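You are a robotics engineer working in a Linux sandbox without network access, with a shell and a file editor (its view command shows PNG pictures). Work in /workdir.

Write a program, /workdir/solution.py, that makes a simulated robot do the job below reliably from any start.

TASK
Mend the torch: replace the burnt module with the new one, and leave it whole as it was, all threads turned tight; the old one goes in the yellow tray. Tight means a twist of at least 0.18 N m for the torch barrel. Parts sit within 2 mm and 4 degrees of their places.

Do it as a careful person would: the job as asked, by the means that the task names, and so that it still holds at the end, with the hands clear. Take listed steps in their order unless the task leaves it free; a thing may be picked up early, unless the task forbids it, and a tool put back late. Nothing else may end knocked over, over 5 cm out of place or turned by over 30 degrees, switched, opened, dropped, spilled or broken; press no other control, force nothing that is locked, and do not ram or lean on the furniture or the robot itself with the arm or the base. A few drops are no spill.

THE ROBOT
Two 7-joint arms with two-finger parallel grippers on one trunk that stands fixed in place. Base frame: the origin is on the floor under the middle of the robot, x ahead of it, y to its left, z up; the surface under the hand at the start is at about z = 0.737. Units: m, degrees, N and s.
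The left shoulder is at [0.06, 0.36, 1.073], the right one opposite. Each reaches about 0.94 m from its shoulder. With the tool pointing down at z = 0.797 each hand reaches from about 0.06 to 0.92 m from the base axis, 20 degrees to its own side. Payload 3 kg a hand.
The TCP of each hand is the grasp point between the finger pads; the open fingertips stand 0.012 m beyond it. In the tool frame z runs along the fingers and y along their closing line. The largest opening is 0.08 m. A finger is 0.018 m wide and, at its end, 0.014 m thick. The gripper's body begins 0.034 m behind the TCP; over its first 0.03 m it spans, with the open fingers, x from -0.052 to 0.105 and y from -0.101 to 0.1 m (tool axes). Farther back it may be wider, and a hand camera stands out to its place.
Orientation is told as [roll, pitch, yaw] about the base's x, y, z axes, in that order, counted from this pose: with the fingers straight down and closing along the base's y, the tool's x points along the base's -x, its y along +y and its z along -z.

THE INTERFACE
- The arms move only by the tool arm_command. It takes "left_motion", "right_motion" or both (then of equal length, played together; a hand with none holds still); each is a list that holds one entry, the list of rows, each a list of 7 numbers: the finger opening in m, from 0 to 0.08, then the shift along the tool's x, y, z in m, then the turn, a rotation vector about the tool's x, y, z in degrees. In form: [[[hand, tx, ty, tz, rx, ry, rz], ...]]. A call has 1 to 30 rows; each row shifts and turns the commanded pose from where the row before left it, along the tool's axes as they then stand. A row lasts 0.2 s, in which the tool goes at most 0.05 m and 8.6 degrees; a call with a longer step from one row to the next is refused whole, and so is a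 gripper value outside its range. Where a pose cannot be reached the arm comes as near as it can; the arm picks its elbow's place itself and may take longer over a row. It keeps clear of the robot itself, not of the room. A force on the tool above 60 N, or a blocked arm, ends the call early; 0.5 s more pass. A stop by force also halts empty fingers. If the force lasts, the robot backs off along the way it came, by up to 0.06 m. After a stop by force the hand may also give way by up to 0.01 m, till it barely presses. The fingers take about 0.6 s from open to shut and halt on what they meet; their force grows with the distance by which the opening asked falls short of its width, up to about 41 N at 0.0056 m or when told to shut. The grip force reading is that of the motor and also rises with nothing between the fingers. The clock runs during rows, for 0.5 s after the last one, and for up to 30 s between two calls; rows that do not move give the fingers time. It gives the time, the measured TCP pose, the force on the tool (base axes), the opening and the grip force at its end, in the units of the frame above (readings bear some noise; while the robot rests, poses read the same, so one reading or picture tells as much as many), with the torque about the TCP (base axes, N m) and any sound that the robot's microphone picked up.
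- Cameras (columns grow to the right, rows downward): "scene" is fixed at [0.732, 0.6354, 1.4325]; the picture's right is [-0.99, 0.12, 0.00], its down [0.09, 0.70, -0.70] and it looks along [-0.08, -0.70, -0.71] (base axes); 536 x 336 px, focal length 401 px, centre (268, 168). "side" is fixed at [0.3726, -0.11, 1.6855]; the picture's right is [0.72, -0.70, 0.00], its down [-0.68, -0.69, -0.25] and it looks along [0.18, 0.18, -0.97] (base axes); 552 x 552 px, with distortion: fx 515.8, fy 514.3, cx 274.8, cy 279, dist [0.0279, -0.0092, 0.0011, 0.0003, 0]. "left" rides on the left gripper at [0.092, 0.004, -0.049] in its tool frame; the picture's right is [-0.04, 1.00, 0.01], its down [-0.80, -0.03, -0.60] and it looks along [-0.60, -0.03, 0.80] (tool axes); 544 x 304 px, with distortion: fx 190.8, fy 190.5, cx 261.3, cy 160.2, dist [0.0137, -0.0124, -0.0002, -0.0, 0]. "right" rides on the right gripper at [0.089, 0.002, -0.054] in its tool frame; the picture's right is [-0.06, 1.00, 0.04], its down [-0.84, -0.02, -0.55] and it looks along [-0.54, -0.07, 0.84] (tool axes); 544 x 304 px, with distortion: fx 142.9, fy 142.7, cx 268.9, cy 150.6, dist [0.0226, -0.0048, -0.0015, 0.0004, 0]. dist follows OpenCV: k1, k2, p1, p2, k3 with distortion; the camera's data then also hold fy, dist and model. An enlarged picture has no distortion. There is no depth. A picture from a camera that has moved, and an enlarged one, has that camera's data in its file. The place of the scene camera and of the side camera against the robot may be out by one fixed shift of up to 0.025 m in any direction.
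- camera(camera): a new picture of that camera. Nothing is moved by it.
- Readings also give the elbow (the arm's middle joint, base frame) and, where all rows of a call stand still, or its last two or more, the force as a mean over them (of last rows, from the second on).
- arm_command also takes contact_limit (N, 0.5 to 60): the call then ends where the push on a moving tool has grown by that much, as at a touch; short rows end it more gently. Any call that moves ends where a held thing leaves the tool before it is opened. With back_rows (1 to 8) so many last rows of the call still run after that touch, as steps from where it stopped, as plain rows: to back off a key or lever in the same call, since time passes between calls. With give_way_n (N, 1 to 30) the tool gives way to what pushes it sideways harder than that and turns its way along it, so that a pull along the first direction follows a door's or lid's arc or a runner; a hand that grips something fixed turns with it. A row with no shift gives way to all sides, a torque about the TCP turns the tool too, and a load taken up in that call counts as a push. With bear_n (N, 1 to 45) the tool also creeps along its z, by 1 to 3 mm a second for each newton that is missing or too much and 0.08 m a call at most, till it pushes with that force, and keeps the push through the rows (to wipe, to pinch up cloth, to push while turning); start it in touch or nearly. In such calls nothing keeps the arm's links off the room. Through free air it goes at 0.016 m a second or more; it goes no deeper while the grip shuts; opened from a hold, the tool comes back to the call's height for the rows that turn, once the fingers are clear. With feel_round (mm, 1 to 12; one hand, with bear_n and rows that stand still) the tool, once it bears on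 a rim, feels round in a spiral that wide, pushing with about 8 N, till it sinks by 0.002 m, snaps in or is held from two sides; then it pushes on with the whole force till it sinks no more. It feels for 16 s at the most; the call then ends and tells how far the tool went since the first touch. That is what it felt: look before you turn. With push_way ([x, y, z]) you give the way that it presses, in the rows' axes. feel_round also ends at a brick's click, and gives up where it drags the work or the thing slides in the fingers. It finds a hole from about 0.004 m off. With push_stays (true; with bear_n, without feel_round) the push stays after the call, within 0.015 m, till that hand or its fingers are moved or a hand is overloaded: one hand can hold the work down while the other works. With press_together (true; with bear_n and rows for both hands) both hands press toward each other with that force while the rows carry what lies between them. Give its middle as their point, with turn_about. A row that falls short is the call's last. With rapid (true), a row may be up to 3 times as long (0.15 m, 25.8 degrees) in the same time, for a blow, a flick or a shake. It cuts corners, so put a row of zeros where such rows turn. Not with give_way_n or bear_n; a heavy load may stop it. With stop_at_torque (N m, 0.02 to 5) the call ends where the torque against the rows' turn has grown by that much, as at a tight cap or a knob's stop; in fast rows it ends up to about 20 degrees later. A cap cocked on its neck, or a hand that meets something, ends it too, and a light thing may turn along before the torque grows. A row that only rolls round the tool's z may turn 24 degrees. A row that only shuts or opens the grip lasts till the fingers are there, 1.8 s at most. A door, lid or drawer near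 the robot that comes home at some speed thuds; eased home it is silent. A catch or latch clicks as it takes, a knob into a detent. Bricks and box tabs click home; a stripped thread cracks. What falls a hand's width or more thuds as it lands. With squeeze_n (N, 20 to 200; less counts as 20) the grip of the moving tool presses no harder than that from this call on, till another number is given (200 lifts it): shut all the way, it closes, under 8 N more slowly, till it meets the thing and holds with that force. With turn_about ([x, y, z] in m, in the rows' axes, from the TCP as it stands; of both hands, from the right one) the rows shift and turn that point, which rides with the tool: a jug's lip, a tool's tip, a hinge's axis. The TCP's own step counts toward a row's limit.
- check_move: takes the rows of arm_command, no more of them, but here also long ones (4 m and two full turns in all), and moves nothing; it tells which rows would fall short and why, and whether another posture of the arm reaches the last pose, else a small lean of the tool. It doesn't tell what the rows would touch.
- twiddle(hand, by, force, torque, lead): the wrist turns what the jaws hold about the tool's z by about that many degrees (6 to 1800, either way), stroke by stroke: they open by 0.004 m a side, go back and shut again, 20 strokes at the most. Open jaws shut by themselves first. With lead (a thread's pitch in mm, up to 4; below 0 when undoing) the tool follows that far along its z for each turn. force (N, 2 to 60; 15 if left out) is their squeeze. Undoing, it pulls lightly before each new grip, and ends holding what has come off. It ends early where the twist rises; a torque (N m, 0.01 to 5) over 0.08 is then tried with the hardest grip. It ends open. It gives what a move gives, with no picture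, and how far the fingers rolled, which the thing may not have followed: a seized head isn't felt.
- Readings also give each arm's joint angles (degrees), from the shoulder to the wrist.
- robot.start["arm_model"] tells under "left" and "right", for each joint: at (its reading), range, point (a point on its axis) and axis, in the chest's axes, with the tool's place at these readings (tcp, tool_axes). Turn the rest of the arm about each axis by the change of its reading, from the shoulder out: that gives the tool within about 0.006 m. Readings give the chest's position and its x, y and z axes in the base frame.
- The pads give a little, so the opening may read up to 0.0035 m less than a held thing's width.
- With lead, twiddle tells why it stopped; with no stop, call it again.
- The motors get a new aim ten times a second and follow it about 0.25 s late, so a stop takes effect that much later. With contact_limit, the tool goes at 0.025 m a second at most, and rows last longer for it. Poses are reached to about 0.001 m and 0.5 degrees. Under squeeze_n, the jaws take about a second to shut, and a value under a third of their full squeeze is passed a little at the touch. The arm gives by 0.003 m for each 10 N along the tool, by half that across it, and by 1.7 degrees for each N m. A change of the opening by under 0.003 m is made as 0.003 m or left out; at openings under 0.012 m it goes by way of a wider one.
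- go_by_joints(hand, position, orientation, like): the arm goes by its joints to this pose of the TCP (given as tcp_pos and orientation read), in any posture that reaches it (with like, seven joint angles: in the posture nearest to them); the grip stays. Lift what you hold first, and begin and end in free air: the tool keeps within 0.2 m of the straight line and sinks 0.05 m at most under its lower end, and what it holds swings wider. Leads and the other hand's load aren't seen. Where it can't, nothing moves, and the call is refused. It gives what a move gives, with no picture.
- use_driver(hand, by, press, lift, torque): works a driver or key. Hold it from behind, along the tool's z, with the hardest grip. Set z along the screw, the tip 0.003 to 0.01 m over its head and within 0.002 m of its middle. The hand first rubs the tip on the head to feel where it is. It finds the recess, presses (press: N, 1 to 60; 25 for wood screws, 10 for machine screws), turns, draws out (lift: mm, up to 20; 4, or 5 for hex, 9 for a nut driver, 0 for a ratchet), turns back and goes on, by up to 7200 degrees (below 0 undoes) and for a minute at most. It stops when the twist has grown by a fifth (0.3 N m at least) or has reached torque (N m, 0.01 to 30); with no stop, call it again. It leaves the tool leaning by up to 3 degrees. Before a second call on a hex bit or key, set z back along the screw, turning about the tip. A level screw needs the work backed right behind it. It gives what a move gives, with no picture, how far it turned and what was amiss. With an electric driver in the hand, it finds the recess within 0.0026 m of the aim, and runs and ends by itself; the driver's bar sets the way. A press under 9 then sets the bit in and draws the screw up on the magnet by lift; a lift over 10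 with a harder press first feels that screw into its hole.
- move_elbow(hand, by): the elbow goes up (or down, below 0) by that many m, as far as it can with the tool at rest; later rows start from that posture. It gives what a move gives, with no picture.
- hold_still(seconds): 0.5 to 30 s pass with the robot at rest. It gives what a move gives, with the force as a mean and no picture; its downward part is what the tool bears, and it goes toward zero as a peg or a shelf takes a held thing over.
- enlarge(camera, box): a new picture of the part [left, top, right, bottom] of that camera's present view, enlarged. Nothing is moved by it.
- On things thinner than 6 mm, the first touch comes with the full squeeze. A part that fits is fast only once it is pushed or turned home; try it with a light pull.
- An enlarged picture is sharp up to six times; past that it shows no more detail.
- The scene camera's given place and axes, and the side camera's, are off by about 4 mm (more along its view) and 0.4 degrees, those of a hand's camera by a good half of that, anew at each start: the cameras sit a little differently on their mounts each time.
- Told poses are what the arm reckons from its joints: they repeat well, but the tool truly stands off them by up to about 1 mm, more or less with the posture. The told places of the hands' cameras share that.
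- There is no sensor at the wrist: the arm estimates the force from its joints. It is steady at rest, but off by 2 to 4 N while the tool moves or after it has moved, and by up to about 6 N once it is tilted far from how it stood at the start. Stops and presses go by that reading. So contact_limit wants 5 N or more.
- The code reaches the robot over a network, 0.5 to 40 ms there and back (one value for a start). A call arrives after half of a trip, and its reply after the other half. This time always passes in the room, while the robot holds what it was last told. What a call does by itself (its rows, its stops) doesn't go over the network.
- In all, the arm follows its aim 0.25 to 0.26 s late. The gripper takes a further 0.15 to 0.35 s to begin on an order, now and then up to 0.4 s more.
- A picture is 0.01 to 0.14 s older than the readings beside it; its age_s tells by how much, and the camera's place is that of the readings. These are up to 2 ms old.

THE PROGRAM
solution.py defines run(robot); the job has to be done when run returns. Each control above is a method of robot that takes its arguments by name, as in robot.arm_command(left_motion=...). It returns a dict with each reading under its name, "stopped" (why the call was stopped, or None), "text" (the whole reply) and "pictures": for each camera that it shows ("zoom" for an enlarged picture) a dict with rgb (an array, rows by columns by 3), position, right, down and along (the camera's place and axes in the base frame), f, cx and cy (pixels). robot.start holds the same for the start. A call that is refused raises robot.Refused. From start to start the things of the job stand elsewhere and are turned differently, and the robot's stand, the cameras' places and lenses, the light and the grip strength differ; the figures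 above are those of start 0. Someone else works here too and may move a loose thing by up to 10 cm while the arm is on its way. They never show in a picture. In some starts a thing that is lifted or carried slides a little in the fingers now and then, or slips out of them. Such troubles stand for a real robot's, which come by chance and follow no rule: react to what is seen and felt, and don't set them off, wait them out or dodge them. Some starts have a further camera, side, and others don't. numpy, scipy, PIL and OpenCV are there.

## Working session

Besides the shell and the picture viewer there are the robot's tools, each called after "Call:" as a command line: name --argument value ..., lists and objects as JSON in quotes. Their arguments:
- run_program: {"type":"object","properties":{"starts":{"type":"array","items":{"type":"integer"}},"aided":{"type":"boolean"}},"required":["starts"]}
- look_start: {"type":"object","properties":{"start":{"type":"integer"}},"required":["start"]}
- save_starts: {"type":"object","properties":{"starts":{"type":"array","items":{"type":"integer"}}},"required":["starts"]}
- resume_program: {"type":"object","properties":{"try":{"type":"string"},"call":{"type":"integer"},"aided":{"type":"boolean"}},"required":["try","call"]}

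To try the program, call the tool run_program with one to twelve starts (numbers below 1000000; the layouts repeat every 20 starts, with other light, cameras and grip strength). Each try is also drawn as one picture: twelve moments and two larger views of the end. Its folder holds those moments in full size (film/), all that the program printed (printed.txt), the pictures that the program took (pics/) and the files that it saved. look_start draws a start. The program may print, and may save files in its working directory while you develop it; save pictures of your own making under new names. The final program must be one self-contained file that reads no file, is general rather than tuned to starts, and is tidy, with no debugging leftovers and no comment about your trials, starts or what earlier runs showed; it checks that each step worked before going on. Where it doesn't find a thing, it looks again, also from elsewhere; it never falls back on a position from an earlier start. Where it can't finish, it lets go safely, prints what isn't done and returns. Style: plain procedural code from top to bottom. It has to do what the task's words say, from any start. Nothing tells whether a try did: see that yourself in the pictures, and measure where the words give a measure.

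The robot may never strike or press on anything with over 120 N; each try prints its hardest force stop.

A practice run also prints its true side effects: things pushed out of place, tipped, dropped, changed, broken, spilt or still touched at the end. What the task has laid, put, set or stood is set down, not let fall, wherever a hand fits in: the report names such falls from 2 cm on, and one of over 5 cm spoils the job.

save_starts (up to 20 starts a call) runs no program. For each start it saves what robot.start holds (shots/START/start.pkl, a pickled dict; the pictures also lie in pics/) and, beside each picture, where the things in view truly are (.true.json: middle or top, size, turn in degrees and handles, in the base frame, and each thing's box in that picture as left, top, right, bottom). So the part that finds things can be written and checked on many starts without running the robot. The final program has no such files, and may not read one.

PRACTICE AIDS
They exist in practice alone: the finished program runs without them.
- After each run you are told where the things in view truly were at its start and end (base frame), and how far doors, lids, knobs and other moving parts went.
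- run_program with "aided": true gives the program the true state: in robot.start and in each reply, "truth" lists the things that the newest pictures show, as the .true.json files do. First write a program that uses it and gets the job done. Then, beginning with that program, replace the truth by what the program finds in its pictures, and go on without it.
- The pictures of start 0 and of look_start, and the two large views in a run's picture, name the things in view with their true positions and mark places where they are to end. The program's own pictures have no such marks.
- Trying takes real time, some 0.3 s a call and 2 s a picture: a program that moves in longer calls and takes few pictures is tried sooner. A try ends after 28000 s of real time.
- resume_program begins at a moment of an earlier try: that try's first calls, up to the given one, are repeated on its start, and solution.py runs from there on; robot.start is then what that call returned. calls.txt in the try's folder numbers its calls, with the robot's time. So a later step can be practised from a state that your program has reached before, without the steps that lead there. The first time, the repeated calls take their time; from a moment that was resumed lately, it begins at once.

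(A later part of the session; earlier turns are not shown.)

```bash
cd /workdir; cat runs/011_start3/log.txt | grep -v -E '^  (lift|over)' | sed 's/np.float64//g; s/stopped in row.*changed by as much/TOUCH/' | cut -c1-600; for i in 5 6; do echo == $i; grep -v -E '^(undo|  (grip|lift|over|hover))' runs/011_start$i/log.txt | sed 's/np.float64//g; s/stopped in row.*changed by as much/TOUCH/'| cut -c1-600; done
```

```text
undo [0.3 0.4 0.5] [0.0, 0.5, 50.4] [0.1, 0.1, 1.2] 0.04 60.0 1 0.001
undo [-0.3  0.   0.4] [0.0, 0.0, 50.4] [-0.2, 0.7, 4.4] 0.14 -151.0 0 0.002
undo [0.  0.2 0. ] [-0.2, 0.1, 50.6] [0.7, 0.0, -0.5] 0.21 -1.0 0 0.003
undo [-0.5 -0.2 -0.1] [0.0, 0.0, 50.3] [0.2, 0.0, 2.0] -0.05 148.0 0 0.003
undo [0.4 0.2 0.7] [0.0, -0.1, 50.3] [-0.7, 1.2, 2.6] 0.04 -62.0 0 0.004
undo [ 0.  -0.4  0.8] [-0.3, 0.1, 50.6] [0.7, 0.8, 2.9] 0.06 88.0 0 0.005
undo [-0.5 -0.2  0.7] [-0.2, -0.2, 50.6] [-0.1, 0.2, 0.3] -0.07 -122.0 0 0.006
undo [-0.7  0.3 -0. ] [-0.4, 0.0, 50.7] [0.7, 0.4, 0.2] 0.15 28.0 0 0.006
undo [-0.2  0.3  0.1] [0.3, 0.1, 50.4] [0.3, 0.8, 0.3] -0.05 178.0 0 0.006
  off t99.5 z0.0961 rel [-0.  -0.1 14.1] tilt 0 w 0.0538 g 23.4 F [-0.2, 1.4, -0.6]  []
  stack [array([0., 1.]), array([0., 1.]), array([0., 1.])]
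  hover t106.5 z0.0721 rel [-0.3 -0.2 14.1] tilt 0 w 0.0538 g 24.3 F [-0.2, 0.7, -0.1]  []
  touch -0.2 t110.8 z0.0439 rel [ 0.4  0.5 13.9] tilt 0 w 0.0538 g 23.8 F [-0.7, 1.0, 0.7] TOUCH []
  placed torch barrel [-0.13   0.141  0.03 ] 0
  grip torch reflector t124.1 z0.0772 rel [0.5 0.  2.2] tilt 0 w 0.0398 g 23.6 F [-0.4, 0.3, -1.0]  []
  hover t131.3 z0.0433 rel [0.3 0.2 2.3] tilt 0 w 0.0398 g 23.4 F [-1.3, 0.4, 1.0]  []
  touch 0.2 t134.6 z0.0157 rel [ 1.  -0.1  1.7] tilt 0 w 0.0398 g 23.6 F [0.1, 0.7, 0.8] TOUCH []
  placed torch reflector [-0.151 -0.2    0.014] 0
  grip burnt module t149.7 z0.0670 rel [ 0.3  0.1 10. ] tilt 1 w 0.027 g 22.9 F [0.5, 0.3, 0.2]  []
  hover t157.5 z0.0558 rel [-0.3  0.   9.8] tilt 1 w 0.027 g 22.9 F [-1.1, 0.1, 0.1]  []
  touch -0.5 t164.5 z0.0270 rel [-0.  -0.3 10. ] tilt 1 w 0.027 g 22.5 F [-0.2, 0.1, -0.6] TOUCH []
  placed burnt module [-0.106 -0.004  0.017] 0
  grip new module t181.5 z0.0240 rel [-0.6 -0.  10. ] tilt 0 w 0.0268 g 22.7 F [-1.2, 0.3, -0.8]  []
  hover t187.5 z0.0982 rel [-0.3 -0.3 10.2] tilt 0 w 0.0268 g 22.3 F [-0.6, 0.7, 0.5]  []
  touch 0.3 t191.3 z0.0673 rel [ 0.2  0.1 10.3] tilt 0 w 0.0268 g 22.5 F [-1.1, 0.2, 0.0] stopped in row 11 (left hand): the force on the tool changed by as muc []
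  placed new module [0.    0.001 0.057] 0
  grip torch reflector t203.8 z0.0160 rel [-0.5 -0.2  2. ] tilt 0 w 0.0398 g 23.7 F [-0.9, 0.4, -0.1]  []
  hover t210.3 z0.1094 rel [ 0.8 -0.3  2.4] tilt 0 w 0.0393 g 21.4 F [-0.8, -0.4, -1.5]  []
  touch 0.8 t214.2 z0.0778 rel [1.  0.2 2.8] tilt 0 w 0.0393 g 21.5 F [0.6, 1.1, 0.4] stopped in row 11 (left hand): the force on the tool changed by as muc []
  placed torch reflector [0.    0.001 0.075] 0
  grip torch barrel t227.3 z0.0437 rel [ 0.   0.  13.7] tilt 0 w 0.0538 g 22.8 F [-0.3, 1.2, 0.3]  []
  hover t232.9 z0.1675 rel [-0.5  0.3 13.5] tilt 0 w 0.0538 g 23.3 F [-0.7, -0.5, -1.8]  []
  touch 8.1 t242.8 z0.0931 rel [-0.   0.5 14.1] tilt 1 w 0.0538 g 23.0 F [0.4, 0.2, -2.2] stopped in row 10 (left hand): the force on the tool changed by as muc []
do -104.0 0 0.0 996.0 8 the twist at the wrist rose to the torque asked for rise 0.005 [-0.05, -0.22, 0.07]
  placed torch barrel [0.    0.    0.071] 0
END {'new module': ([0.516, 0.058, 0.791], 120.0, 0, [0.778, 0.805]), 'reflector': ([0.517, 0.058, 0.809], -93.0, 0, [0.796, 0.823]), 'lens': ([0.517, 0.058, 0.826], -90.0, 0, [0.817, 0.835]), 'barrel': ([0.516, 0.058, 0.805], -104.0, 0, [0.776, 0.835]), 'burnt module': ([0.41, 0.055, 0.751], -47.0, 0, [0.738, 0.765]), 'case': ([0.516, 0.058, 0.763], -90.0, 0, [0.74, 0.785])}
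[[(0.4), (0.9), (0.3), (0.4), (0.7)], [(0.8), (0.9), (0.5), (0.2)], [(0.3), (0.1)], [(1.3), (0.7), (0.6), (0.4), (1.1)], [(0.2)], [(0.7), (0.8), (0.5), (0.4), (0.6)], [(0.5), (0.4), (0.6), (0.8), (0.9)], [(0.6), (0.5), (0.7), (0.7), (0.5)], [(0.3)], [(0.8), (0.5), (0.4), (0.2)], [(0.2)], [(0.6), (0.5), (0.4), (1.0), (0.7)], [(0.0)]]
== 5
  off t97.6 z0.0990 rel [ 0.3  0.1 15. ] tilt 0 w 0.0552 g 22.0 F [-1.5, -1.1, 0.2]  []
  stack [array([0., 1.]), array([0., 1.]), array([0., 1.])]
  touch 0.4 t111.5 z0.0457 rel [ 0.1  0.5 14.7] tilt 0 w 0.0554 g 22.6 F [-2.0, -0.3, -0.8] TOUCH []
  placed torch barrel [-0.15  -0.201  0.031] 0
  touch 0.0 t139.7 z0.0160 rel [0.6 0.1 2. ] tilt 0 w 0.0413 g 21.8 F [-0.2, -0.6, -0.6] TOUCH []
  placed torch reflector [-0.011  0.12   0.014] 0
  touch 0.2 t168.9 z0.0282 rel [-0.8 -0.  10.2] tilt 0 w 0.0278 g 22.2 F [-1.4, -1.2, -0.6] TOUCH []
  placed burnt module [ 0.    -0.199  0.018] 0
  touch -0.5 t196.5 z0.0685 rel [-0.8  0.3  9.5] tilt 0 w 0.0278 g 21.7 F [-0.3, -0.6, -0.4] TOUCH []
  placed new module [0.001 0.    0.059] 0
  touch -0.6 t222.5 z0.0794 rel [-0.5  0.4  1.4] tilt 0 w 0.041 g 22.2 F [-0.2, -0.5, 0.7] stopped in row 12 (left hand): the force on the tool changed by as muc []
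  placed torch reflector [0.001 0.    0.078] 0
  touch 7.8 t252.7 z0.0948 rel [ 0.4  0.  15.8] tilt 0 w 0.0554 g 21.8 F [-2.5, -2.2, 0.9] stopped in row 10 (left hand): the force on the tool changed by as muc []
do -131.0 0 0.0 1030.0 8 the twist at the wrist rose to the torque asked for rise 0.0027 [0.04, -0.13, 0.12]
  placed torch barrel [0.    0.    0.073] 0
END {'new module': ([0.494, 0.187, 0.805], -131.0, 0, [0.791, 0.819]), 'reflector': ([0.494, 0.187, 0.824], -86.0, 0, [0.81, 0.837]), 'lens': ([0.494, 0.187, 0.84], -84.0, 0, [0.831, 0.849]), 'barrel': ([0.493, 0.186, 0.819], -131.0, 0, [0.789, 0.85]), 'burnt module': ([0.493, -0.012, 0.764], -89.0, 0, [0.75, 0.778]), 'case': ([0.493, 0.186, 0.775], -86.0, 0, [0.752, 0.799])}
[[(0.2)], [(0.8), (0.4), (0.0)], [(0.5), (0.9), (0.9), (0.9), (0.5)], [(0.5), (0.6), (0.9), (1.0), (0.9)], [(0.6), (0.5), (1.0), (0.5), (0.6)], [(0.8), (0.7), (1.0), (0.6), (0.9)], [(0.4), (0.4), (1.2), (0.6), (0.9)], [(1.2), (0.1)], [(0.7), (0.6), (0.7), (0.4), (0.3)], [(0.7), (0.7), (1.0), (0.7), (0.6)], [(0.8), (0.2)], [(0.6), (0.5), (0.9), (0.2)], [(0.7), (0.4), (0.4), (0.2)]]
== 6
  off t99.6 z0.0925 rel [-0.6 -0.4 13.5] tilt 1 w 0.0517 g 22.0 F [-0.5, -1.5, -1.5]  []
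  stack [array([0., 0.]), array([-1.,  0.])]
  touch 0.8 t112.8 z0.0429 rel [ 0.  -0.6 13.9] tilt 0 w 0.052 g 22.8 F [-0.5, -0.9, 0.6] TOUCH []
  placed torch barrel [-0.13   0.041  0.029] 0
  touch 0.5 t133.0 z0.0156 rel [ 0.4 -0.9  1.6] tilt 0 w 0.0387 g 22.2 F [-1.0, -0.6, -0.5] TOUCH []
  placed torch reflector [-0.006  0.145  0.014] 0
  touch -0.6 t162.4 z0.0265 rel [ 0.1 -0.5  9.5] tilt 0 w 0.0257 g 26.2 F [-0.3, -0.4, 0.9] TOUCH []
  placed burnt module [-0.118 -0.176  0.017] 0
  touch 1.0 t190.8 z0.0660 rel [-0.3  0.3 11. ] tilt 0 w 0.0257 g 26.4 F [-0.5, -0.8, -0.4] stopped in row 10 (left hand): the force on the tool changed by as muc []
  placed new module [0.    0.    0.055] 0
  touch 0.4 t213.0 z0.0754 rel [0.4 0.2 2.4] tilt 1 w 0.039 g 22.9 F [0.3, -1.4, 0.3] stopped in row 12 (left hand): the force on the tool changed by as muc []
  placed torch reflector [0.    0.    0.073] 0
MOVED torch barrel [0.389      0.092      0.77153929] [0.429 0.15  0.759] 0
MOVED torch barrel [0.429      0.15       0.77153929] [0.433 0.156 0.759] 0
  touch 6.2 t248.4 z0.0872 rel [ 0.2 -0.1 12.2] tilt 0 w 0.052 g 23.1 F [-1.4, -0.9, -0.8] stopped in row 11 (left hand): the force on the tool changed by as muc []
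do -118.0 0 0.0 1022.0 8 the twist at the wrist rose to the torque asked for rise 0.0029 [0.16, -0.06, 0.02]
  placed torch barrel [0.    0.    0.069] 0
END {'new module': ([0.52, 0.051, 0.785], -66.0, 0, [0.772, 0.798]), 'reflector': ([0.52, 0.051, 0.803], -83.0, 0, [0.79, 0.816]), 'lens': ([0.519, 0.051, 0.819], -83.0, 0, [0.811, 0.827]), 'barrel': ([0.519, 0.051, 0.799], -118.0, 0, [0.771, 0.828]), 'case': ([0.519, 0.051, 0.758], -84.0, 0, [0.736, 0.78]), 'burnt module': ([0.401, -0.125, 0.747], -142.0, 0, [0.734, 0.76])}
[[(0.6), (0.8), (0.5), (0.6), (0.2)], [(0.4), (0.4), (0.6), (0.6), (0.1)], [(0.5), (0.5), (0.6), (0.4), (0.6)], [(0.4), (0.4), (0.2)], [(0.3), (0.2)], [(0.6), (1.1), (0.8), (0.6), (0.6)], [(0.3), (0.3), (0.5), (1.1), (0.4)], [(0.3), (0.7), (0.1)], [(0.4), (0.5), (0.6), (0.4), (0.2)], [(0.0)], [(0.5), (0.9), (0.6), (0.8), (0.4)], [(0.3), (0.4), (0.9), (0.1)], [(0.7), (0.3), (0.3), (0.9), (0.1)]]
```

```bash
cd /workdir && ls && cat dev/lib0.py
```

```text
dev
pics
runs
shots
solution.py
start0
import numpy as np, cv2, pickle
from scipy.spatial.transform import Rotation as Rot
R0=np.diag([-1.,1.,-1.])
def rot_of(o): return Rot.from_euler('xyz',o,degrees=True).as_matrix()@R0
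def down(yaw,pitch=0,roll=0): return rot_of([roll,pitch,yaw])
S={}
def note(r):
    if 'clock' in r: S['r']=r
    if 'truth' in r and r['truth']:
        T=r['truth']; T=T['things'] if isinstance(T,dict) else T
        for o in T: S.setdefault('truth',{})[o['name']]={**S.get('truth',{}).get(o['name'],{}),**o}
    return r
def pose(h):
    r=S['r']; return np.array(r[h+'_tcp_pos']),rot_of(r[h+'_orientation'])
def brief(h,tag=''):
    r=S['r']; print(tag,'t',r['clock'],'p',r[h+'_tcp_pos'],'o',r[h+'_orientation'],'F',r[h+'_wrist_force'],'M',r[h+'_moment'],'w',r[h+'_grip_width'],'g',r[h+'_finger_force'],'j',r[h+'_joint angles'],'stop',r['stopped'])
def rows_to(p,R,p1,R1,w,step=0.04,ang=8.0):
    d=np.array(p1)-p; rv=Rot.from_matrix(R.T@R1).as_rotvec()
    n=int(max(1,np.ceil(np.linalg.norm(d)/step),np.ceil(np.degrees(np.linalg.norm(rv))/ang)))
    rows=[]; dR=Rot.from_rotvec(rv/n).as_matrix()
    for k in range(n):
        rows.append([w,*map(float,R.T@d/n),*map(float,np.degrees(rv/n))]); R=R@dR
    return rows
def go(robot,h,p1,R1=None,w=None,step=0.04,ang=8.0,**kw):
    p,R=pose(h)
    if R1 is None: R1=R
    if w is None: w=S.get('w'+h,0.08)
    S['w'+h]=w
    rows=rows_to(p,R,p1,R1,w,step,ang)
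    for i in range(0,len(rows),30):
        r=note(robot.arm_command(**{h+'_motion':[rows[i:i+30]]},**kw))
        if r['stopped']:
            if 'contact_limit' not in kw:
                brief(h,'UNEXPECTED'); note(robot.hold_still(seconds=2)); wide(robot,h,'lost'); show('after'); print([l for l in r['text'].split('\n') if not l.startswith(('left_','right_','chest'))]); raise StopIteration
            break
    return r
def cmd(robot,h,rows,**kw):
    S['w'+h]=rows[-1][0]
    return note(robot.arm_command(**{h+'_motion':[rows]},**kw))
def grip(robot,h,w,n=1,**kw): return cmd(robot,h,[[w,0,0,0,0,0,0]]*n,**kw)
def proj(c,P):
    d=np.atleast_2d(P)-c['position']; z=d@c['along']; x=d@c['right']/z; y=d@c['down']/z
    if 'dist' in c:
        k1,k2,p1,p2,k3=c['dist']; r2=x*x+y*y; g=1+k1*r2+k2*r2**2+k3*r2**3
        x,y=x*g+2*p1*x*y+p2*(r2+2*x*x),y*g+p1*(r2+2*y*y)+2*p2*x*y
    return np.stack([c['f']*x+c['cx'],c.get('fy',c['f'])*y+c['cy']],-1)
def save(name,c):
    cv2.imwrite(name+'.png',c['rgb'][:,:,::-1]); pickle.dump(c,open(name+'.pkl','wb'))
def zoom(robot,cam,P,rad,name=None,c=None):
    if c is None: c=note(robot.camera(camera=cam))['pictures'][cam]
    u,v=proj(c,P)[0]; r=rad*c['f']/((np.array(P)-c['position'])@c['along'])
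    H,W=c['rgb'].shape[:2]
    box=[int(max(0,u-r)),int(max(0,v-r)),int(min(W,u+r)),int(min(H,v+r))]
    z=robot.enlarge(camera=cam,box=box)
    z=z['pictures']['zoom']

    if name: save(name,z)
    return z
def show(tag):
    print(tag,{n.split()[-1] if 'torch' in n else n:(o.get('centre'),o.get('yaw'),o.get('tilt'),o.get('foot_top_z')) for n,o in S['truth'].items() if 'torch' in n or 'module' in n})
def mount(robot,h):
    c=robot.start['pictures'][h]; p=np.array(robot.start[h+'_tcp_pos']); R=rot_of(robot.start[h+'_orientation'])
    m={k:v for k,v in c.items() if k!='rgb'}; m['position']=R.T@(c['position']-p)
    for k in('right','down','along'): m[k]=R.T@c[k]
    return m
def cam_now(robot,h):
    if 'm'+h not in S: S['m'+h]=mount(robot,h)
    c=dict(S['m'+h]); p,R=pose(h); c['position']=p+R@c['position']
    for k in('right','down','along'): c[k]=R@c[k]
    return c
def keep(name,c,h):
    c=dict(c); c['pose']=pose(h); c['hand']=h; c['truth']=dict(S['truth']); c['width']=S['r'][h+'_grip_width']; c['joints']=S['r'][h+'_joint angles']
    pickle.dump(c,open(name+'.pkl','wb'))
def wide(robot,h,name):
    c=note(robot.camera(camera=h))['pictures'][h]; keep(name,c,h); return c
def close(robot,h,P,rad,name):
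    c=cam_now(robot,h)
    u,v=proj(c,P)[0]; r=max(26,rad*c['f']/((np.array(P)-c['position'])@c['along']))
    box=[int(max(0,u-r)),int(max(0,v-r)),int(min(544,u+r)),int(min(304,v+r))]
    z=note(robot.enlarge(camera=h,box=box))['pictures']['zoom']; keep(name,z,h); return z
```

```bash
cd /workdir && cat dev/aided.py && cat dev/truth.py dev/v.py dev/mont.py && nproc && free -g && python3 -c "import cv2, scipy, numpy; print(cv2.__version__, scipy.__version__, numpy.__version__)"
```

```text
from scipy import ndimage
GX,GY=np.meshgrid(np.arange(0.1,1.0,0.005),np.arange(-0.55,0.6,0.005),indexing='ij')
def hand_pts(w):
    P=[]
    for (x0,x1,y0,y1,z) in [(-.009,.009,w/2,w/2+.014,-.012),(-.01,.01,w/2,w/2+.027,.015),(-.025,.025,0,.103,.034),(.07,.115,0,.02,.04),(-.056,-.028,0,.03,.044)]:
        for x in np.linspace(x0,x1,4):
            for y in np.linspace(y0,y1,6): P+=[[x,y,-z],[x,-y,-z]]
    return np.array(P)
def field(skip,extra=()):
    H=np.zeros_like(GX); T=S['truth']; tz=S['tz']
    def box(c,sx,sy,yaw,h):
        a=np.radians(yaw); u=(GX-c[0])*np.cos(a)+(GY-c[1])*np.sin(a); v=-(GX-c[0])*np.sin(a)+(GY-c[1])*np.cos(a)
        m=(abs(u)<sx/2)&(abs(v)<sy/2); hh=h(v) if callable(h) else np.full_like(H,h); H[m]=np.maximum(H[m],hh[m])
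    for n,o in T.items():
        if n in skip or 'foot_top_z' not in o: continue
        h=o['foot_top_z'][1]-tz
        if n=='leaflet': o=S['leaf']; box(o['centre'],.42,.193,o['yaw'],lambda v:0.006+(v+.0965)*1.5)
        elif n in('yellow tray','torch case'): box(o['centre'],*o['size'][:2],o['yaw'],h)
        else:
            m=np.hypot(GX-o['centre'][0],GY-o['centre'][1])<o['size'][0]/2; H[m]=np.maximum(H[m],h)
        if n=='torch case': box(o['centre'],.115,.085,o['yaw'],0.02)
    return ndimage.distance_transform_edt(np.arange(0.002,0.3,0.005)[None,None]>H[...,None])*0.005
def clear(F,p,yaw,w):
    P=p+hand_pts(w)@down(yaw).T
    return ndimage.map_coordinates(F,((P-[0.1,-0.55,S['tz']+.002])/0.005).T,order=1,mode='nearest').min()
def best_yaw(F,p,w):
    return max(range(-130,55,10),key=lambda y:min(clear(F,p,y,w),0.025)-abs(y+20)*1e-5)
def spot(skip,hgt):
    F=field(skip); b=S['b']; best=[]
    for x in np.arange(-0.15,0.05,0.02):
        for y in np.arange(-0.28,0.2,0.02):
            p=np.array([b[0]+x,b[1]+y,S['tz']+hgt])
            if not 0.35<np.hypot(p[0]-.06,p[1]-.36)<0.72: continue
            d=F[int((p[0]-.1)/.005),int((p[1]+.55)/.005),0]
            if d<0.05: continue
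            yaw=best_yaw(F,p,0.08); m=np.array(S['truth']['new module']['centre'])
            best.append((min(clear(F,p,yaw,.08),.025)*3+min(d,.08)+min(np.linalg.norm((p-m)[:2]),.15)-0.1*np.hypot(x,y),tuple(p),yaw))
    _,p,yaw=max(best); return np.array(p),yaw
L='left'; N=[0]
def look(tag,P,rad):
    N[0]+=1; return close(robot_[0],L,P,rad,f'{N[0]:02d}_{tag}')
robot_=[None]
def tr(n): return np.array(S['truth'][n]['centre'])
def held(n,tag):
    p,R=pose(L); o=S['truth'][n]
    print(f"  {tag} t{S['r']['clock']} z{p[2]-S['tz']:.4f} rel",np.round(R.T@(tr(n)-p)*1000,1),'tilt',o['tilt'],'w',S['r']['left_grip_width'],'g',S['r']['left_finger_force'],'F',S['r']['left_wrist_force'],(S['r']['stopped'] or '')[:70],[ (k,v) for k,v in S['r'].items() if 'sound' in k or 'heard' in k])
def settle(robot,p,R):
    es=[]
    for k in range(5):
        e=np.linalg.norm((pose(L)[0]-p)[:2]); es.append(round(e*1000,1))
        if e<0.0003: break
        go(robot,L,p,R)
    S.setdefault('es',[]).append(es)
def over(robot,xy,yaw,w=None):
    p,R=pose(L); z=S['safe']
    if p[2]<z-0.005: go(robot,L,[p[0],p[1],z],step=0.03)
    go(robot,L,[xy[0],xy[1],z],down(yaw),w=w,step=0.03)
def pick(robot,n,dz,dia,skip,yaw=None):
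    for k in range(3):
        p=tr(n)+[0,0,dz]; w=min(0.08,dia+0.02)
        y=best_yaw(field(skip),p,w) if yaw is None else yaw
        over(robot,p,y,w); go(robot,L,p+[0,0,0.05],down(y)); wide(robot,L,f'{N[0]:02d}_wide'); look('see_'+n.split()[-1 if 'torch' in n else 0],p-[0,0,.012],0.045)
        if np.linalg.norm(tr(n)+[0,0,dz]-p)<0.004: break
        print('MOVED',n,p,tr(n),S['truth'][n]['tilt'])
    p=tr(n)+[0,0,dz]
    go(robot,L,p,down(y),step=0.015); settle(robot,p,down(y))
    grip(robot,L,0,squeeze_n=25); look('grip',p,0.04); held(n,'grip '+n)
    go(robot,L,p+[0,0,0.03],step=0.006); look('lift',p+[0,0,0.025],0.04); held(n,'lift')
    return p,y
def put(robot,n,p,yaw,up=0.02):
    over(robot,p,yaw); held(n,'over'); go(robot,L,p+[0,0,up+0.02],down(yaw),step=0.02); look('hover',p+[0,0,up-.02],0.055); held(n,'hover')
    if S['r']['left_grip_width']<0.01:
        wide(robot,L,'lost'); show('LOST'); raise StopIteration
    go(robot,L,p+[0,0,up],down(yaw),step=0.01); settle(robot,p+[0,0,up],down(yaw)); look('low',p+[0,0,up-.025],0.05)
    go(robot,L,pose(L)[0]-[0,0,up+0.005],step=0.0015,contact_limit=6); held(n,'touch %.1f'%((pose(L)[0][2]-p[2])*1000))
def release(robot,n):
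    grip(robot,L,min(0.08,S['r']['left_grip_width']+0.016)); p=pose(L)[0]; go(robot,L,p+[0,0,0.05],step=0.015); look('left',p-[0,0,.012],0.045)
    print('  placed',n,np.round(tr(n)-[*tr('torch case')[:2],S['tz']],3),S['truth'][n]['tilt'])
def job(robot):
    note(robot.start); robot_[0]=robot; h=L
    p,_=pose('right'); go(robot,'right',[p[0],p[1],max(p[2],1.08)]); go(robot,'right',[0.36,-0.56,1.12],down(-20))
    p,_=pose(h); go(robot,h,[p[0],p[1],max(p[2],1.08)])
    for k,(x,y,z,yaw,pitch) in enumerate([(0.66,0.24,1.08,0,25),(0.42,0.16,1.08,0,20),(0.44,-0.16,1.08,-10,20),(0.60,-0.03,1.08,-10,20)]):
        go(robot,h,[x,y,z],down(yaw,pitch)); wide(robot,h,f's{k}')
        for o in S['r']['truth']:
            if o['name']=='leaflet' and abs(o['centre'][1]-0.05)<0.25: S['leaf']=o
    T=S['truth']; b=S['b']=tr('torch barrel'); tz=S['tz']=T['new module']['foot_top_z'][0]; top=T['torch barrel']['foot_top_z'][1]; S['safe']=top+0.065
    Y=-20; over(robot,b,Y); g=np.array([b[0],b[1],top-0.016]); go(robot,L,g,down(Y),step=0.02); settle(robot,g,down(Y))
    grip(robot,L,0,squeeze_n=25); s=(S['r']['left_grip_width']+0.0004)/0.056
    wo=0.056*s+0.012
    for k in range(9):
        grip(robot,L,wo); yaw=S['r']['left_orientation'][2]
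        cmd(robot,L,[[wo,0,0,0,0,0,(yaw+100)/7]]*7); gg=g+[0,0,min(k*0.002*150/360,0.006)]; go(robot,L,gg,down(-100)); look('stroke',g,0.045)
        grip(robot,L,0); cmd(robot,L,[[0,0,0,0,0,0,-15]]*10); look('stroked',g,0.045); r=S['r']
        print('undo',np.round((pose(L)[0]-gg)*1000,1),r['left_orientation'],r['left_wrist_force'],r['left_moment'][2],T['torch barrel']['yaw'],T['torch barrel']['tilt'],round(T['torch barrel']['foot_top_z'][1]-top,3))
    grip(robot,L,wo); go(robot,L,gg,down(Y)); settle(robot,gg,down(Y)); look('loose',g,0.05); grip(robot,L,0); look('before',g-[0,0,.03],0.05); go(robot,L,gg+[0,0,.005],step=0.002); look('after',g-[0,0,.03],0.05)
    look('off',g,0.05); held('torch barrel','off'); print('  stack',[np.round((tr(n)-tr('torch case'))[:2]*1000) for n in('burnt module','torch reflector','torch lens') if n in T])
    go(robot,L,[g[0],g[1],S['safe']],down(S['r']['left_orientation'][2]),step=0.006); look('lift',g+[0,0,0.04],0.06); held('torch barrel','lift')
    hb=pose(L)[0][2]-T['torch barrel']['foot_top_z'][0]
    pb,yb=spot(['torch barrel'],hb); put(robot,'torch barrel',pb,yb,0.008); release(robot,'torch barrel')
    O=['torch lens','torch reflector']
    go_,_=pick(robot,'torch reflector',0.002,0.042*s,O,Y)
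    po,yo=spot(O,0.014*s+0.002); put(robot,'torch reflector',po,yo,0.008); release(robot,'torch reflector')
    over(robot,b,Y); wide(robot,L,'x')
    gm,_=pick(robot,'burnt module',0.010,0.029*s,[],Y)
    over(robot,T['yellow tray']['centre'],Y); wide(robot,L,'tray')
    t=tr('yellow tray'); t[2]=tz+0.004+0.014*s+0.010; put(robot,'burnt module',t,(T['yellow tray']['yaw']+90+125)%180-125,0.008); release(robot,'burnt module')
    over(robot,b,Y); go(robot,L,gm+[0,0,0.03]); look('seat',gm-[0,0,.02],0.04)
    pick(robot,'new module',0.010,0.029*s,['new module'])
    gm[:2]=tr('torch case')[:2]; put(robot,'new module',gm,Y,0.011); release(robot,'new module')
    pick(robot,'torch reflector',0.002,0.042*s,O)
    go_[:2]=tr('new module')[:2]; put(robot,'torch reflector',go_,Y,0.012); release(robot,'torch reflector')
    pick(robot,'torch barrel',0.0305*s-0.016,0.056*s,['torch barrel'])
    g[:2]=tr('torch case')[:2]; g[2]=T['torch lens']['foot_top_z'][1]-0.016; put(robot,'torch barrel',g,Y,0.063)
    for k in range(3):
        r=note(robot.twiddle(hand=L,by=1500,force=25,lead=2,torque=0.35)); look('tw',g,0.05); print('do',T['torch barrel']['yaw'],T['torch barrel']['tilt'],round(T['torch barrel']['foot_top_z'][1]-top,3),r['fingers rolled'],r['strokes'],r['stopped'],'rise',round(pose(L)[0][2]-g[2],4),r['left_moment'])
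        if r['stopped']: break
    release(robot,'torch barrel'); over(robot,b,Y); show('END'); print(S['es'])
def run(robot):
    import io,contextlib
    f=io.StringIO()
    try:
        with contextlib.redirect_stdout(f): job(robot)
    except StopIteration: print('LOST')
    finally: open('log.txt','w').write(f.getvalue())
import pickle,json,glob
def truth(i):
    seen={}
    for f in sorted(glob.glob(f'/workdir/shots/{i}/pics/*.true.json')):
        for o in json.load(open(f))['things']:
            seen.setdefault(o['name'],{}).update(o)
    return seen
def start(i): return pickle.load(open(f'/workdir/shots/{i}/start.pkl','rb'))
import sys,pickle,cv2,numpy as np
sys.path.insert(0,'/workdir/dev')
from mont import montage
def load(f): return pickle.load(open(f,'rb'))
def bgr(c): return np.ascontiguousarray(c['rgb'][:,:,::-1])
if __name__=='__main__':
    fs=sys.argv[3:]
    montage([bgr(load(f)) for f in fs],int(sys.argv[1]),'/workdir/dev/m.png',float(sys.argv[2]),[f.split('start')[-1][:-4] for f in fs])
import cv2, numpy as np, sys
def montage(files, cols, out, scale=1.0, labels=None):
    ims=[cv2.imread(f) if isinstance(f,str) else f for f in files]
    h=max(i.shape[0] for i in ims if i is not None); w=max(i.shape[1] for i in ims if i is not None)
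    rows=(len(ims)+cols-1)//cols
    M=np.zeros((rows*h,cols*w,3),np.uint8)
    for k,i in enumerate(ims):
        if i is None: continue
        r,c=divmod(k,cols); M[r*h:r*h+i.shape[0],c*w:c*w+i.shape[1]]=i
        if labels: cv2.putText(M,str(labels[k]),(c*w+4,r*h+18),0,0.6,(0,255,255),2)
    if scale!=1: M=cv2.resize(M,None,fx=scale,fy=scale,interpolation=cv2.INTER_AREA if scale<1 else cv2.INTER_CUBIC)
    cv2.imwrite(out,M)
if __name__=='__main__':
    montage(sys.argv[4:],int(sys.argv[2]),sys.argv[1],float(sys.argv[3]),[f.split('/')[-1][:-4] for f in sys.argv[4:]])
2
               total        used        free      shared  buff/cache   available
Mem:               3           0           3           0           0           3
Swap:              0           0           0
4.12.0 1.16.1 2.3.5
```

```bash
cd /workdir && ls runs/011_start3 | tr '\n' ' ' && python3 dev/v.py 2 1.5 runs/011_start3/s[0-3].pkl && cp dev/m.png dev/m1.png; cat runs/011_start3/log.txt | cut -c1-200
```

```text
01_stroke.pkl 02_stroked.pkl 03_stroke.pkl 04_stroked.pkl 05_stroke.pkl 06_stroked.pkl 07_stroke.pkl 08_stroked.pkl 09_stroke.pkl 10_stroked.pkl 11_stroke.pkl 12_stroked.pkl 13_stroke.pkl 14_stroked.pkl 15_stroke.pkl 16_stroked.pkl 17_stroke.pkl 18_stroked.pkl 19_loose.pkl 20_before.pkl 21_after.pkl 22_off.pkl 23_lift.pkl 24_hover.pkl 25_low.pkl 26_left.pkl 26_wide.pkl 27_see_reflector.pkl 28_grip.pkl 29_lift.pkl 30_hover.pkl 31_low.pkl 32_left.pkl 32_wide.pkl 33_see_burnt.pkl 34_grip.pkl 35_lift.pkl 36_hover.pkl 37_low.pkl 38_left.pkl 39_seat.pkl 39_wide.pkl 40_see_new.pkl 41_grip.pkl 42_lift.pkl 43_hover.pkl 44_low.pkl 45_left.pkl 45_wide.pkl 46_see_reflector.pkl 47_grip.pkl 48_lift.pkl 49_hover.pkl 50_low.pkl 51_left.pkl 51_wide.pkl 52_see_barrel.pkl 53_grip.pkl 54_lift.pkl 55_hover.pkl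 56_low.pkl 57_tw.pkl 58_left.pkl calls.txt film film.png log.txt pics printed.txt s0.pkl s1.pkl s2.pkl s3.pkl solution.py tray.pkl x.pkl undo [0.3 0.4 0.5] [0.0, 0.5, 50.4] [0.1, 0.1, 1.2] 0.04 60.0 1 0.001
undo [-0.3  0.   0.4] [0.0, 0.0, 50.4] [-0.2, 0.7, 4.4] 0.14 -151.0 0 0.002
undo [0.  0.2 0. ] [-0.2, 0.1, 50.6] [0.7, 0.0, -0.5] 0.21 -1.0 0 0.003
undo [-0.5 -0.2 -0.1] [0.0, 0.0, 50.3] [0.2, 0.0, 2.0] -0.05 148.0 0 0.003
undo [0.4 0.2 0.7] [0.0, -0.1, 50.3] [-0.7, 1.2, 2.6] 0.04 -62.0 0 0.004
undo [ 0.  -0.4  0.8] [-0.3, 0.1, 50.6] [0.7, 0.8, 2.9] 0.06 88.0 0 0.005
undo [-0.5 -0.2  0.7] [-0.2, -0.2, 50.6] [-0.1, 0.2, 0.3] -0.07 -122.0 0 0.006
undo [-0.7  0.3 -0. ] [-0.4, 0.0, 50.7] [0.7, 0.4, 0.2] 0.15 28.0 0 0.006
undo [-0.2  0.3  0.1] [0.3, 0.1, 50.4] [0.3, 0.8, 0.3] -0.05 178.0 0 0.006
  off t99.5 z0.0961 rel [-0.  -0.1 14.1] tilt 0 w 0.0538 g 23.4 F [-0.2, 1.4, -0.6]  []
  stack [array([0., 1.]), array([0., 1.]), array([0., 1.])]
  lift t102.5 z0.1651 rel [-0.2 -0.2 14.1] tilt 0 w 0.0538 g 24.2 F [-0.1, 0.4, -1.4]  []
  over t105.0 z0.1659 rel [ 0.2  0.3 13.9] tilt 0 w 0.0538 g 23.8 F [-0.1, -0.4, -0.6]  []
  hover t106.5 z0.0721 rel [-0.3 -0.2 14.1] tilt 0 w 0.0538 g 24.3 F [-0.2, 0.7, -0.1]  []
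  touch -0.2 t110.8 z0.0439 rel [ 0.4  0.5 13.9] tilt 0 w 0.0538 g 23.8 F [-0.7, 1.0, 0.7] stopped in row 9 (left hand): the force on the tool changed by as much []
  placed torch barrel [-0.13   0.141  0.03 ] 0
  grip torch reflector t124.1 z0.0772 rel [0.5 0.  2.2] tilt 0 w 0.0398 g 23.6 F [-0.4, 0.3, -1.0]  []
  lift t125.6 z0.1077 rel [0.4 0.2 1.7] tilt 0 w 0.0398 g 23.9 F [0.3, 0.7, -1.1]  []
  over t129.4 z0.1650 rel [1.2 0.1 2. ] tilt 0 w 0.0398 g 23.6 F [0.9, 0.2, -0.7]  []
  hover t131.3 z0.0433 rel [0.3 0.2 2.3] tilt 0 w 0.0398 g 23.4 F [-1.3, 0.4, 1.0]  []
  touch 0.2 t134.6 z0.0157 rel [ 1.  -0.1  1.7] tilt 0 w 0.0398 g 23.6 F [0.1, 0.7, 0.8] stopped in row 9 (left hand): the force on the tool changed by as much []
  placed torch reflector [-0.151 -0.2    0.014] 0
  grip burnt module t149.7 z0.0670 rel [ 0.3  0.1 10. ] tilt 1 w 0.027 g 22.9 F [0.5, 0.3, 0.2]  []
  lift t151.5 z0.0964 rel [ 0.4 -0.2  9.4] tilt 1 w 0.027 g 22.9 F [0.8, -0.2, -1.8]  []
  over t155.7 z0.1657 rel [ 0.2 -0.6  9.7] tilt 0 w 0.027 g 22.7 F [-0.5, 0.1, -0.7]  []
  hover t157.5 z0.0558 rel [-0.3  0.   9.8] tilt 1 w 0.027 g 22.9 F [-1.1, 0.1, 0.1]  []
  touch -0.5 t164.5 z0.0270 rel [-0.  -0.3 10. ] tilt 1 w 0.027 g 22.5 F [-0.2, 0.1, -0.6] stopped in row 8 (left hand): the force on the tool changed by as much []
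  placed burnt module [-0.106 -0.004  0.017] 0
  grip new module t181.5 z0.0240 rel [-0.6 -0.  10. ] tilt 0 w 0.0268 g 22.7 F [-1.2, 0.3, -0.8]  []
  lift t183.3 z0.0537 rel [ 0.1 -0.   9.7] tilt 0 w 0.0268 g 22.3 F [-1.2, 0.9, -1.3]  []
  over t186.2 z0.1657 rel [-0.1  0.6 10.7] tilt 0 w 0.0268 g 22.3 F [-1.4, -0.5, -1.8]  []
  hover t187.5 z0.0982 rel [-0.3 -0.3 10.2] tilt 0 w 0.0268 g 22.3 F [-0.6, 0.7, 0.5]  []
  touch 0.3 t191.3 z0.0673 rel [ 0.2  0.1 10.3] tilt 0 w 0.0268 g 22.5 F [-1.1, 0.2, 0.0] stopped in row 11 (left hand): the force on the tool changed by as muc []
  placed new module [0.    0.001 0.057] 0
  grip torch reflector t203.8 z0.0160 rel [-0.5 -0.2  2. ] tilt 0 w 0.0398 g 23.7 F [-0.9, 0.4, -0.1]  []
  lift t205.5 z0.0464 rel [-0.6 -0.3  2.4] tilt 0 w 0.0398 g 23.8 F [-0.4, 0.6, -0.2]  []
  over t209.2 z0.1662 rel [ 0.9 -0.3  2.2] tilt 0 w 0.0393 g 22.0 F [0.5, 0.3, -0.6]  []
  hover t210.3 z0.1094 rel [ 0.8 -0.3  2.4] tilt 0 w 0.0393 g 21.4 F [-0.8, -0.4, -1.5]  []
  touch 0.8 t214.2 z0.0778 rel [1.  0.2 2.8] tilt 0 w 0.0393 g 21.5 F [0.6, 1.1, 0.4] stopped in row 11 (left hand): the force on the tool changed by as muc []
  placed torch reflector [0.    0.001 0.075] 0
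  grip torch barrel t227.3 z0.0437 rel [ 0.   0.  13.7] tilt 0 w 0.0538 g 22.8 F [-0.3, 1.2, 0.3]  []
  lift t228.9 z0.0734 rel [-0.6  0.1 14.4] tilt 0 w 0.0538 g 23.1 F [0.2, 0.5, 0.2]  []
  over t232.1 z0.1656 rel [-0.8  0.1 14.6] tilt 0 w 0.0538 g 23.4 F [-0.6, 0.4, -1.8]  []
  hover t232.9 z0.1675 rel [-0.5  0.3 13.5] tilt 0 w 0.0538 g 23.3 F [-0.7, -0.5, -1.8]  []
  touch 8.1 t242.8 z0.0931 rel [-0.   0.5 14.1] tilt 1 w 0.0538 g 23.0 F [0.4, 0.2, -2.2] stopped in row 10 (left hand): the force on the tool changed by as muc []
do -104.0 0 0.0 996.0 8 the twist at the wrist rose to the torque asked for rise 0.005 [-0.05, -0.22, 0.07]
  placed torch barrel [0.    0.    0.071] 0
END {'new module': ([0.516, 0.058, 0.791], 120.0, 0, [0.778, 0.805]), 'reflector': ([0.517, 0.058, 0.809], -93.0, 0, [0.796, 0.823]), 'lens': ([0.517, 0.058, 0.826], -90.0, 0, [0.817, 0.835]), 'barrel
[[np.float64(0.4), np.float64(0.9), np.float64(0.3), np.float64(0.4), np.float64(0.7)], [np.float64(0.8), np.float64(0.9), np.float64(0.5), np.float64(0.2)], [np.float64(0.3), np.float64(0.1)], [np.fl
```

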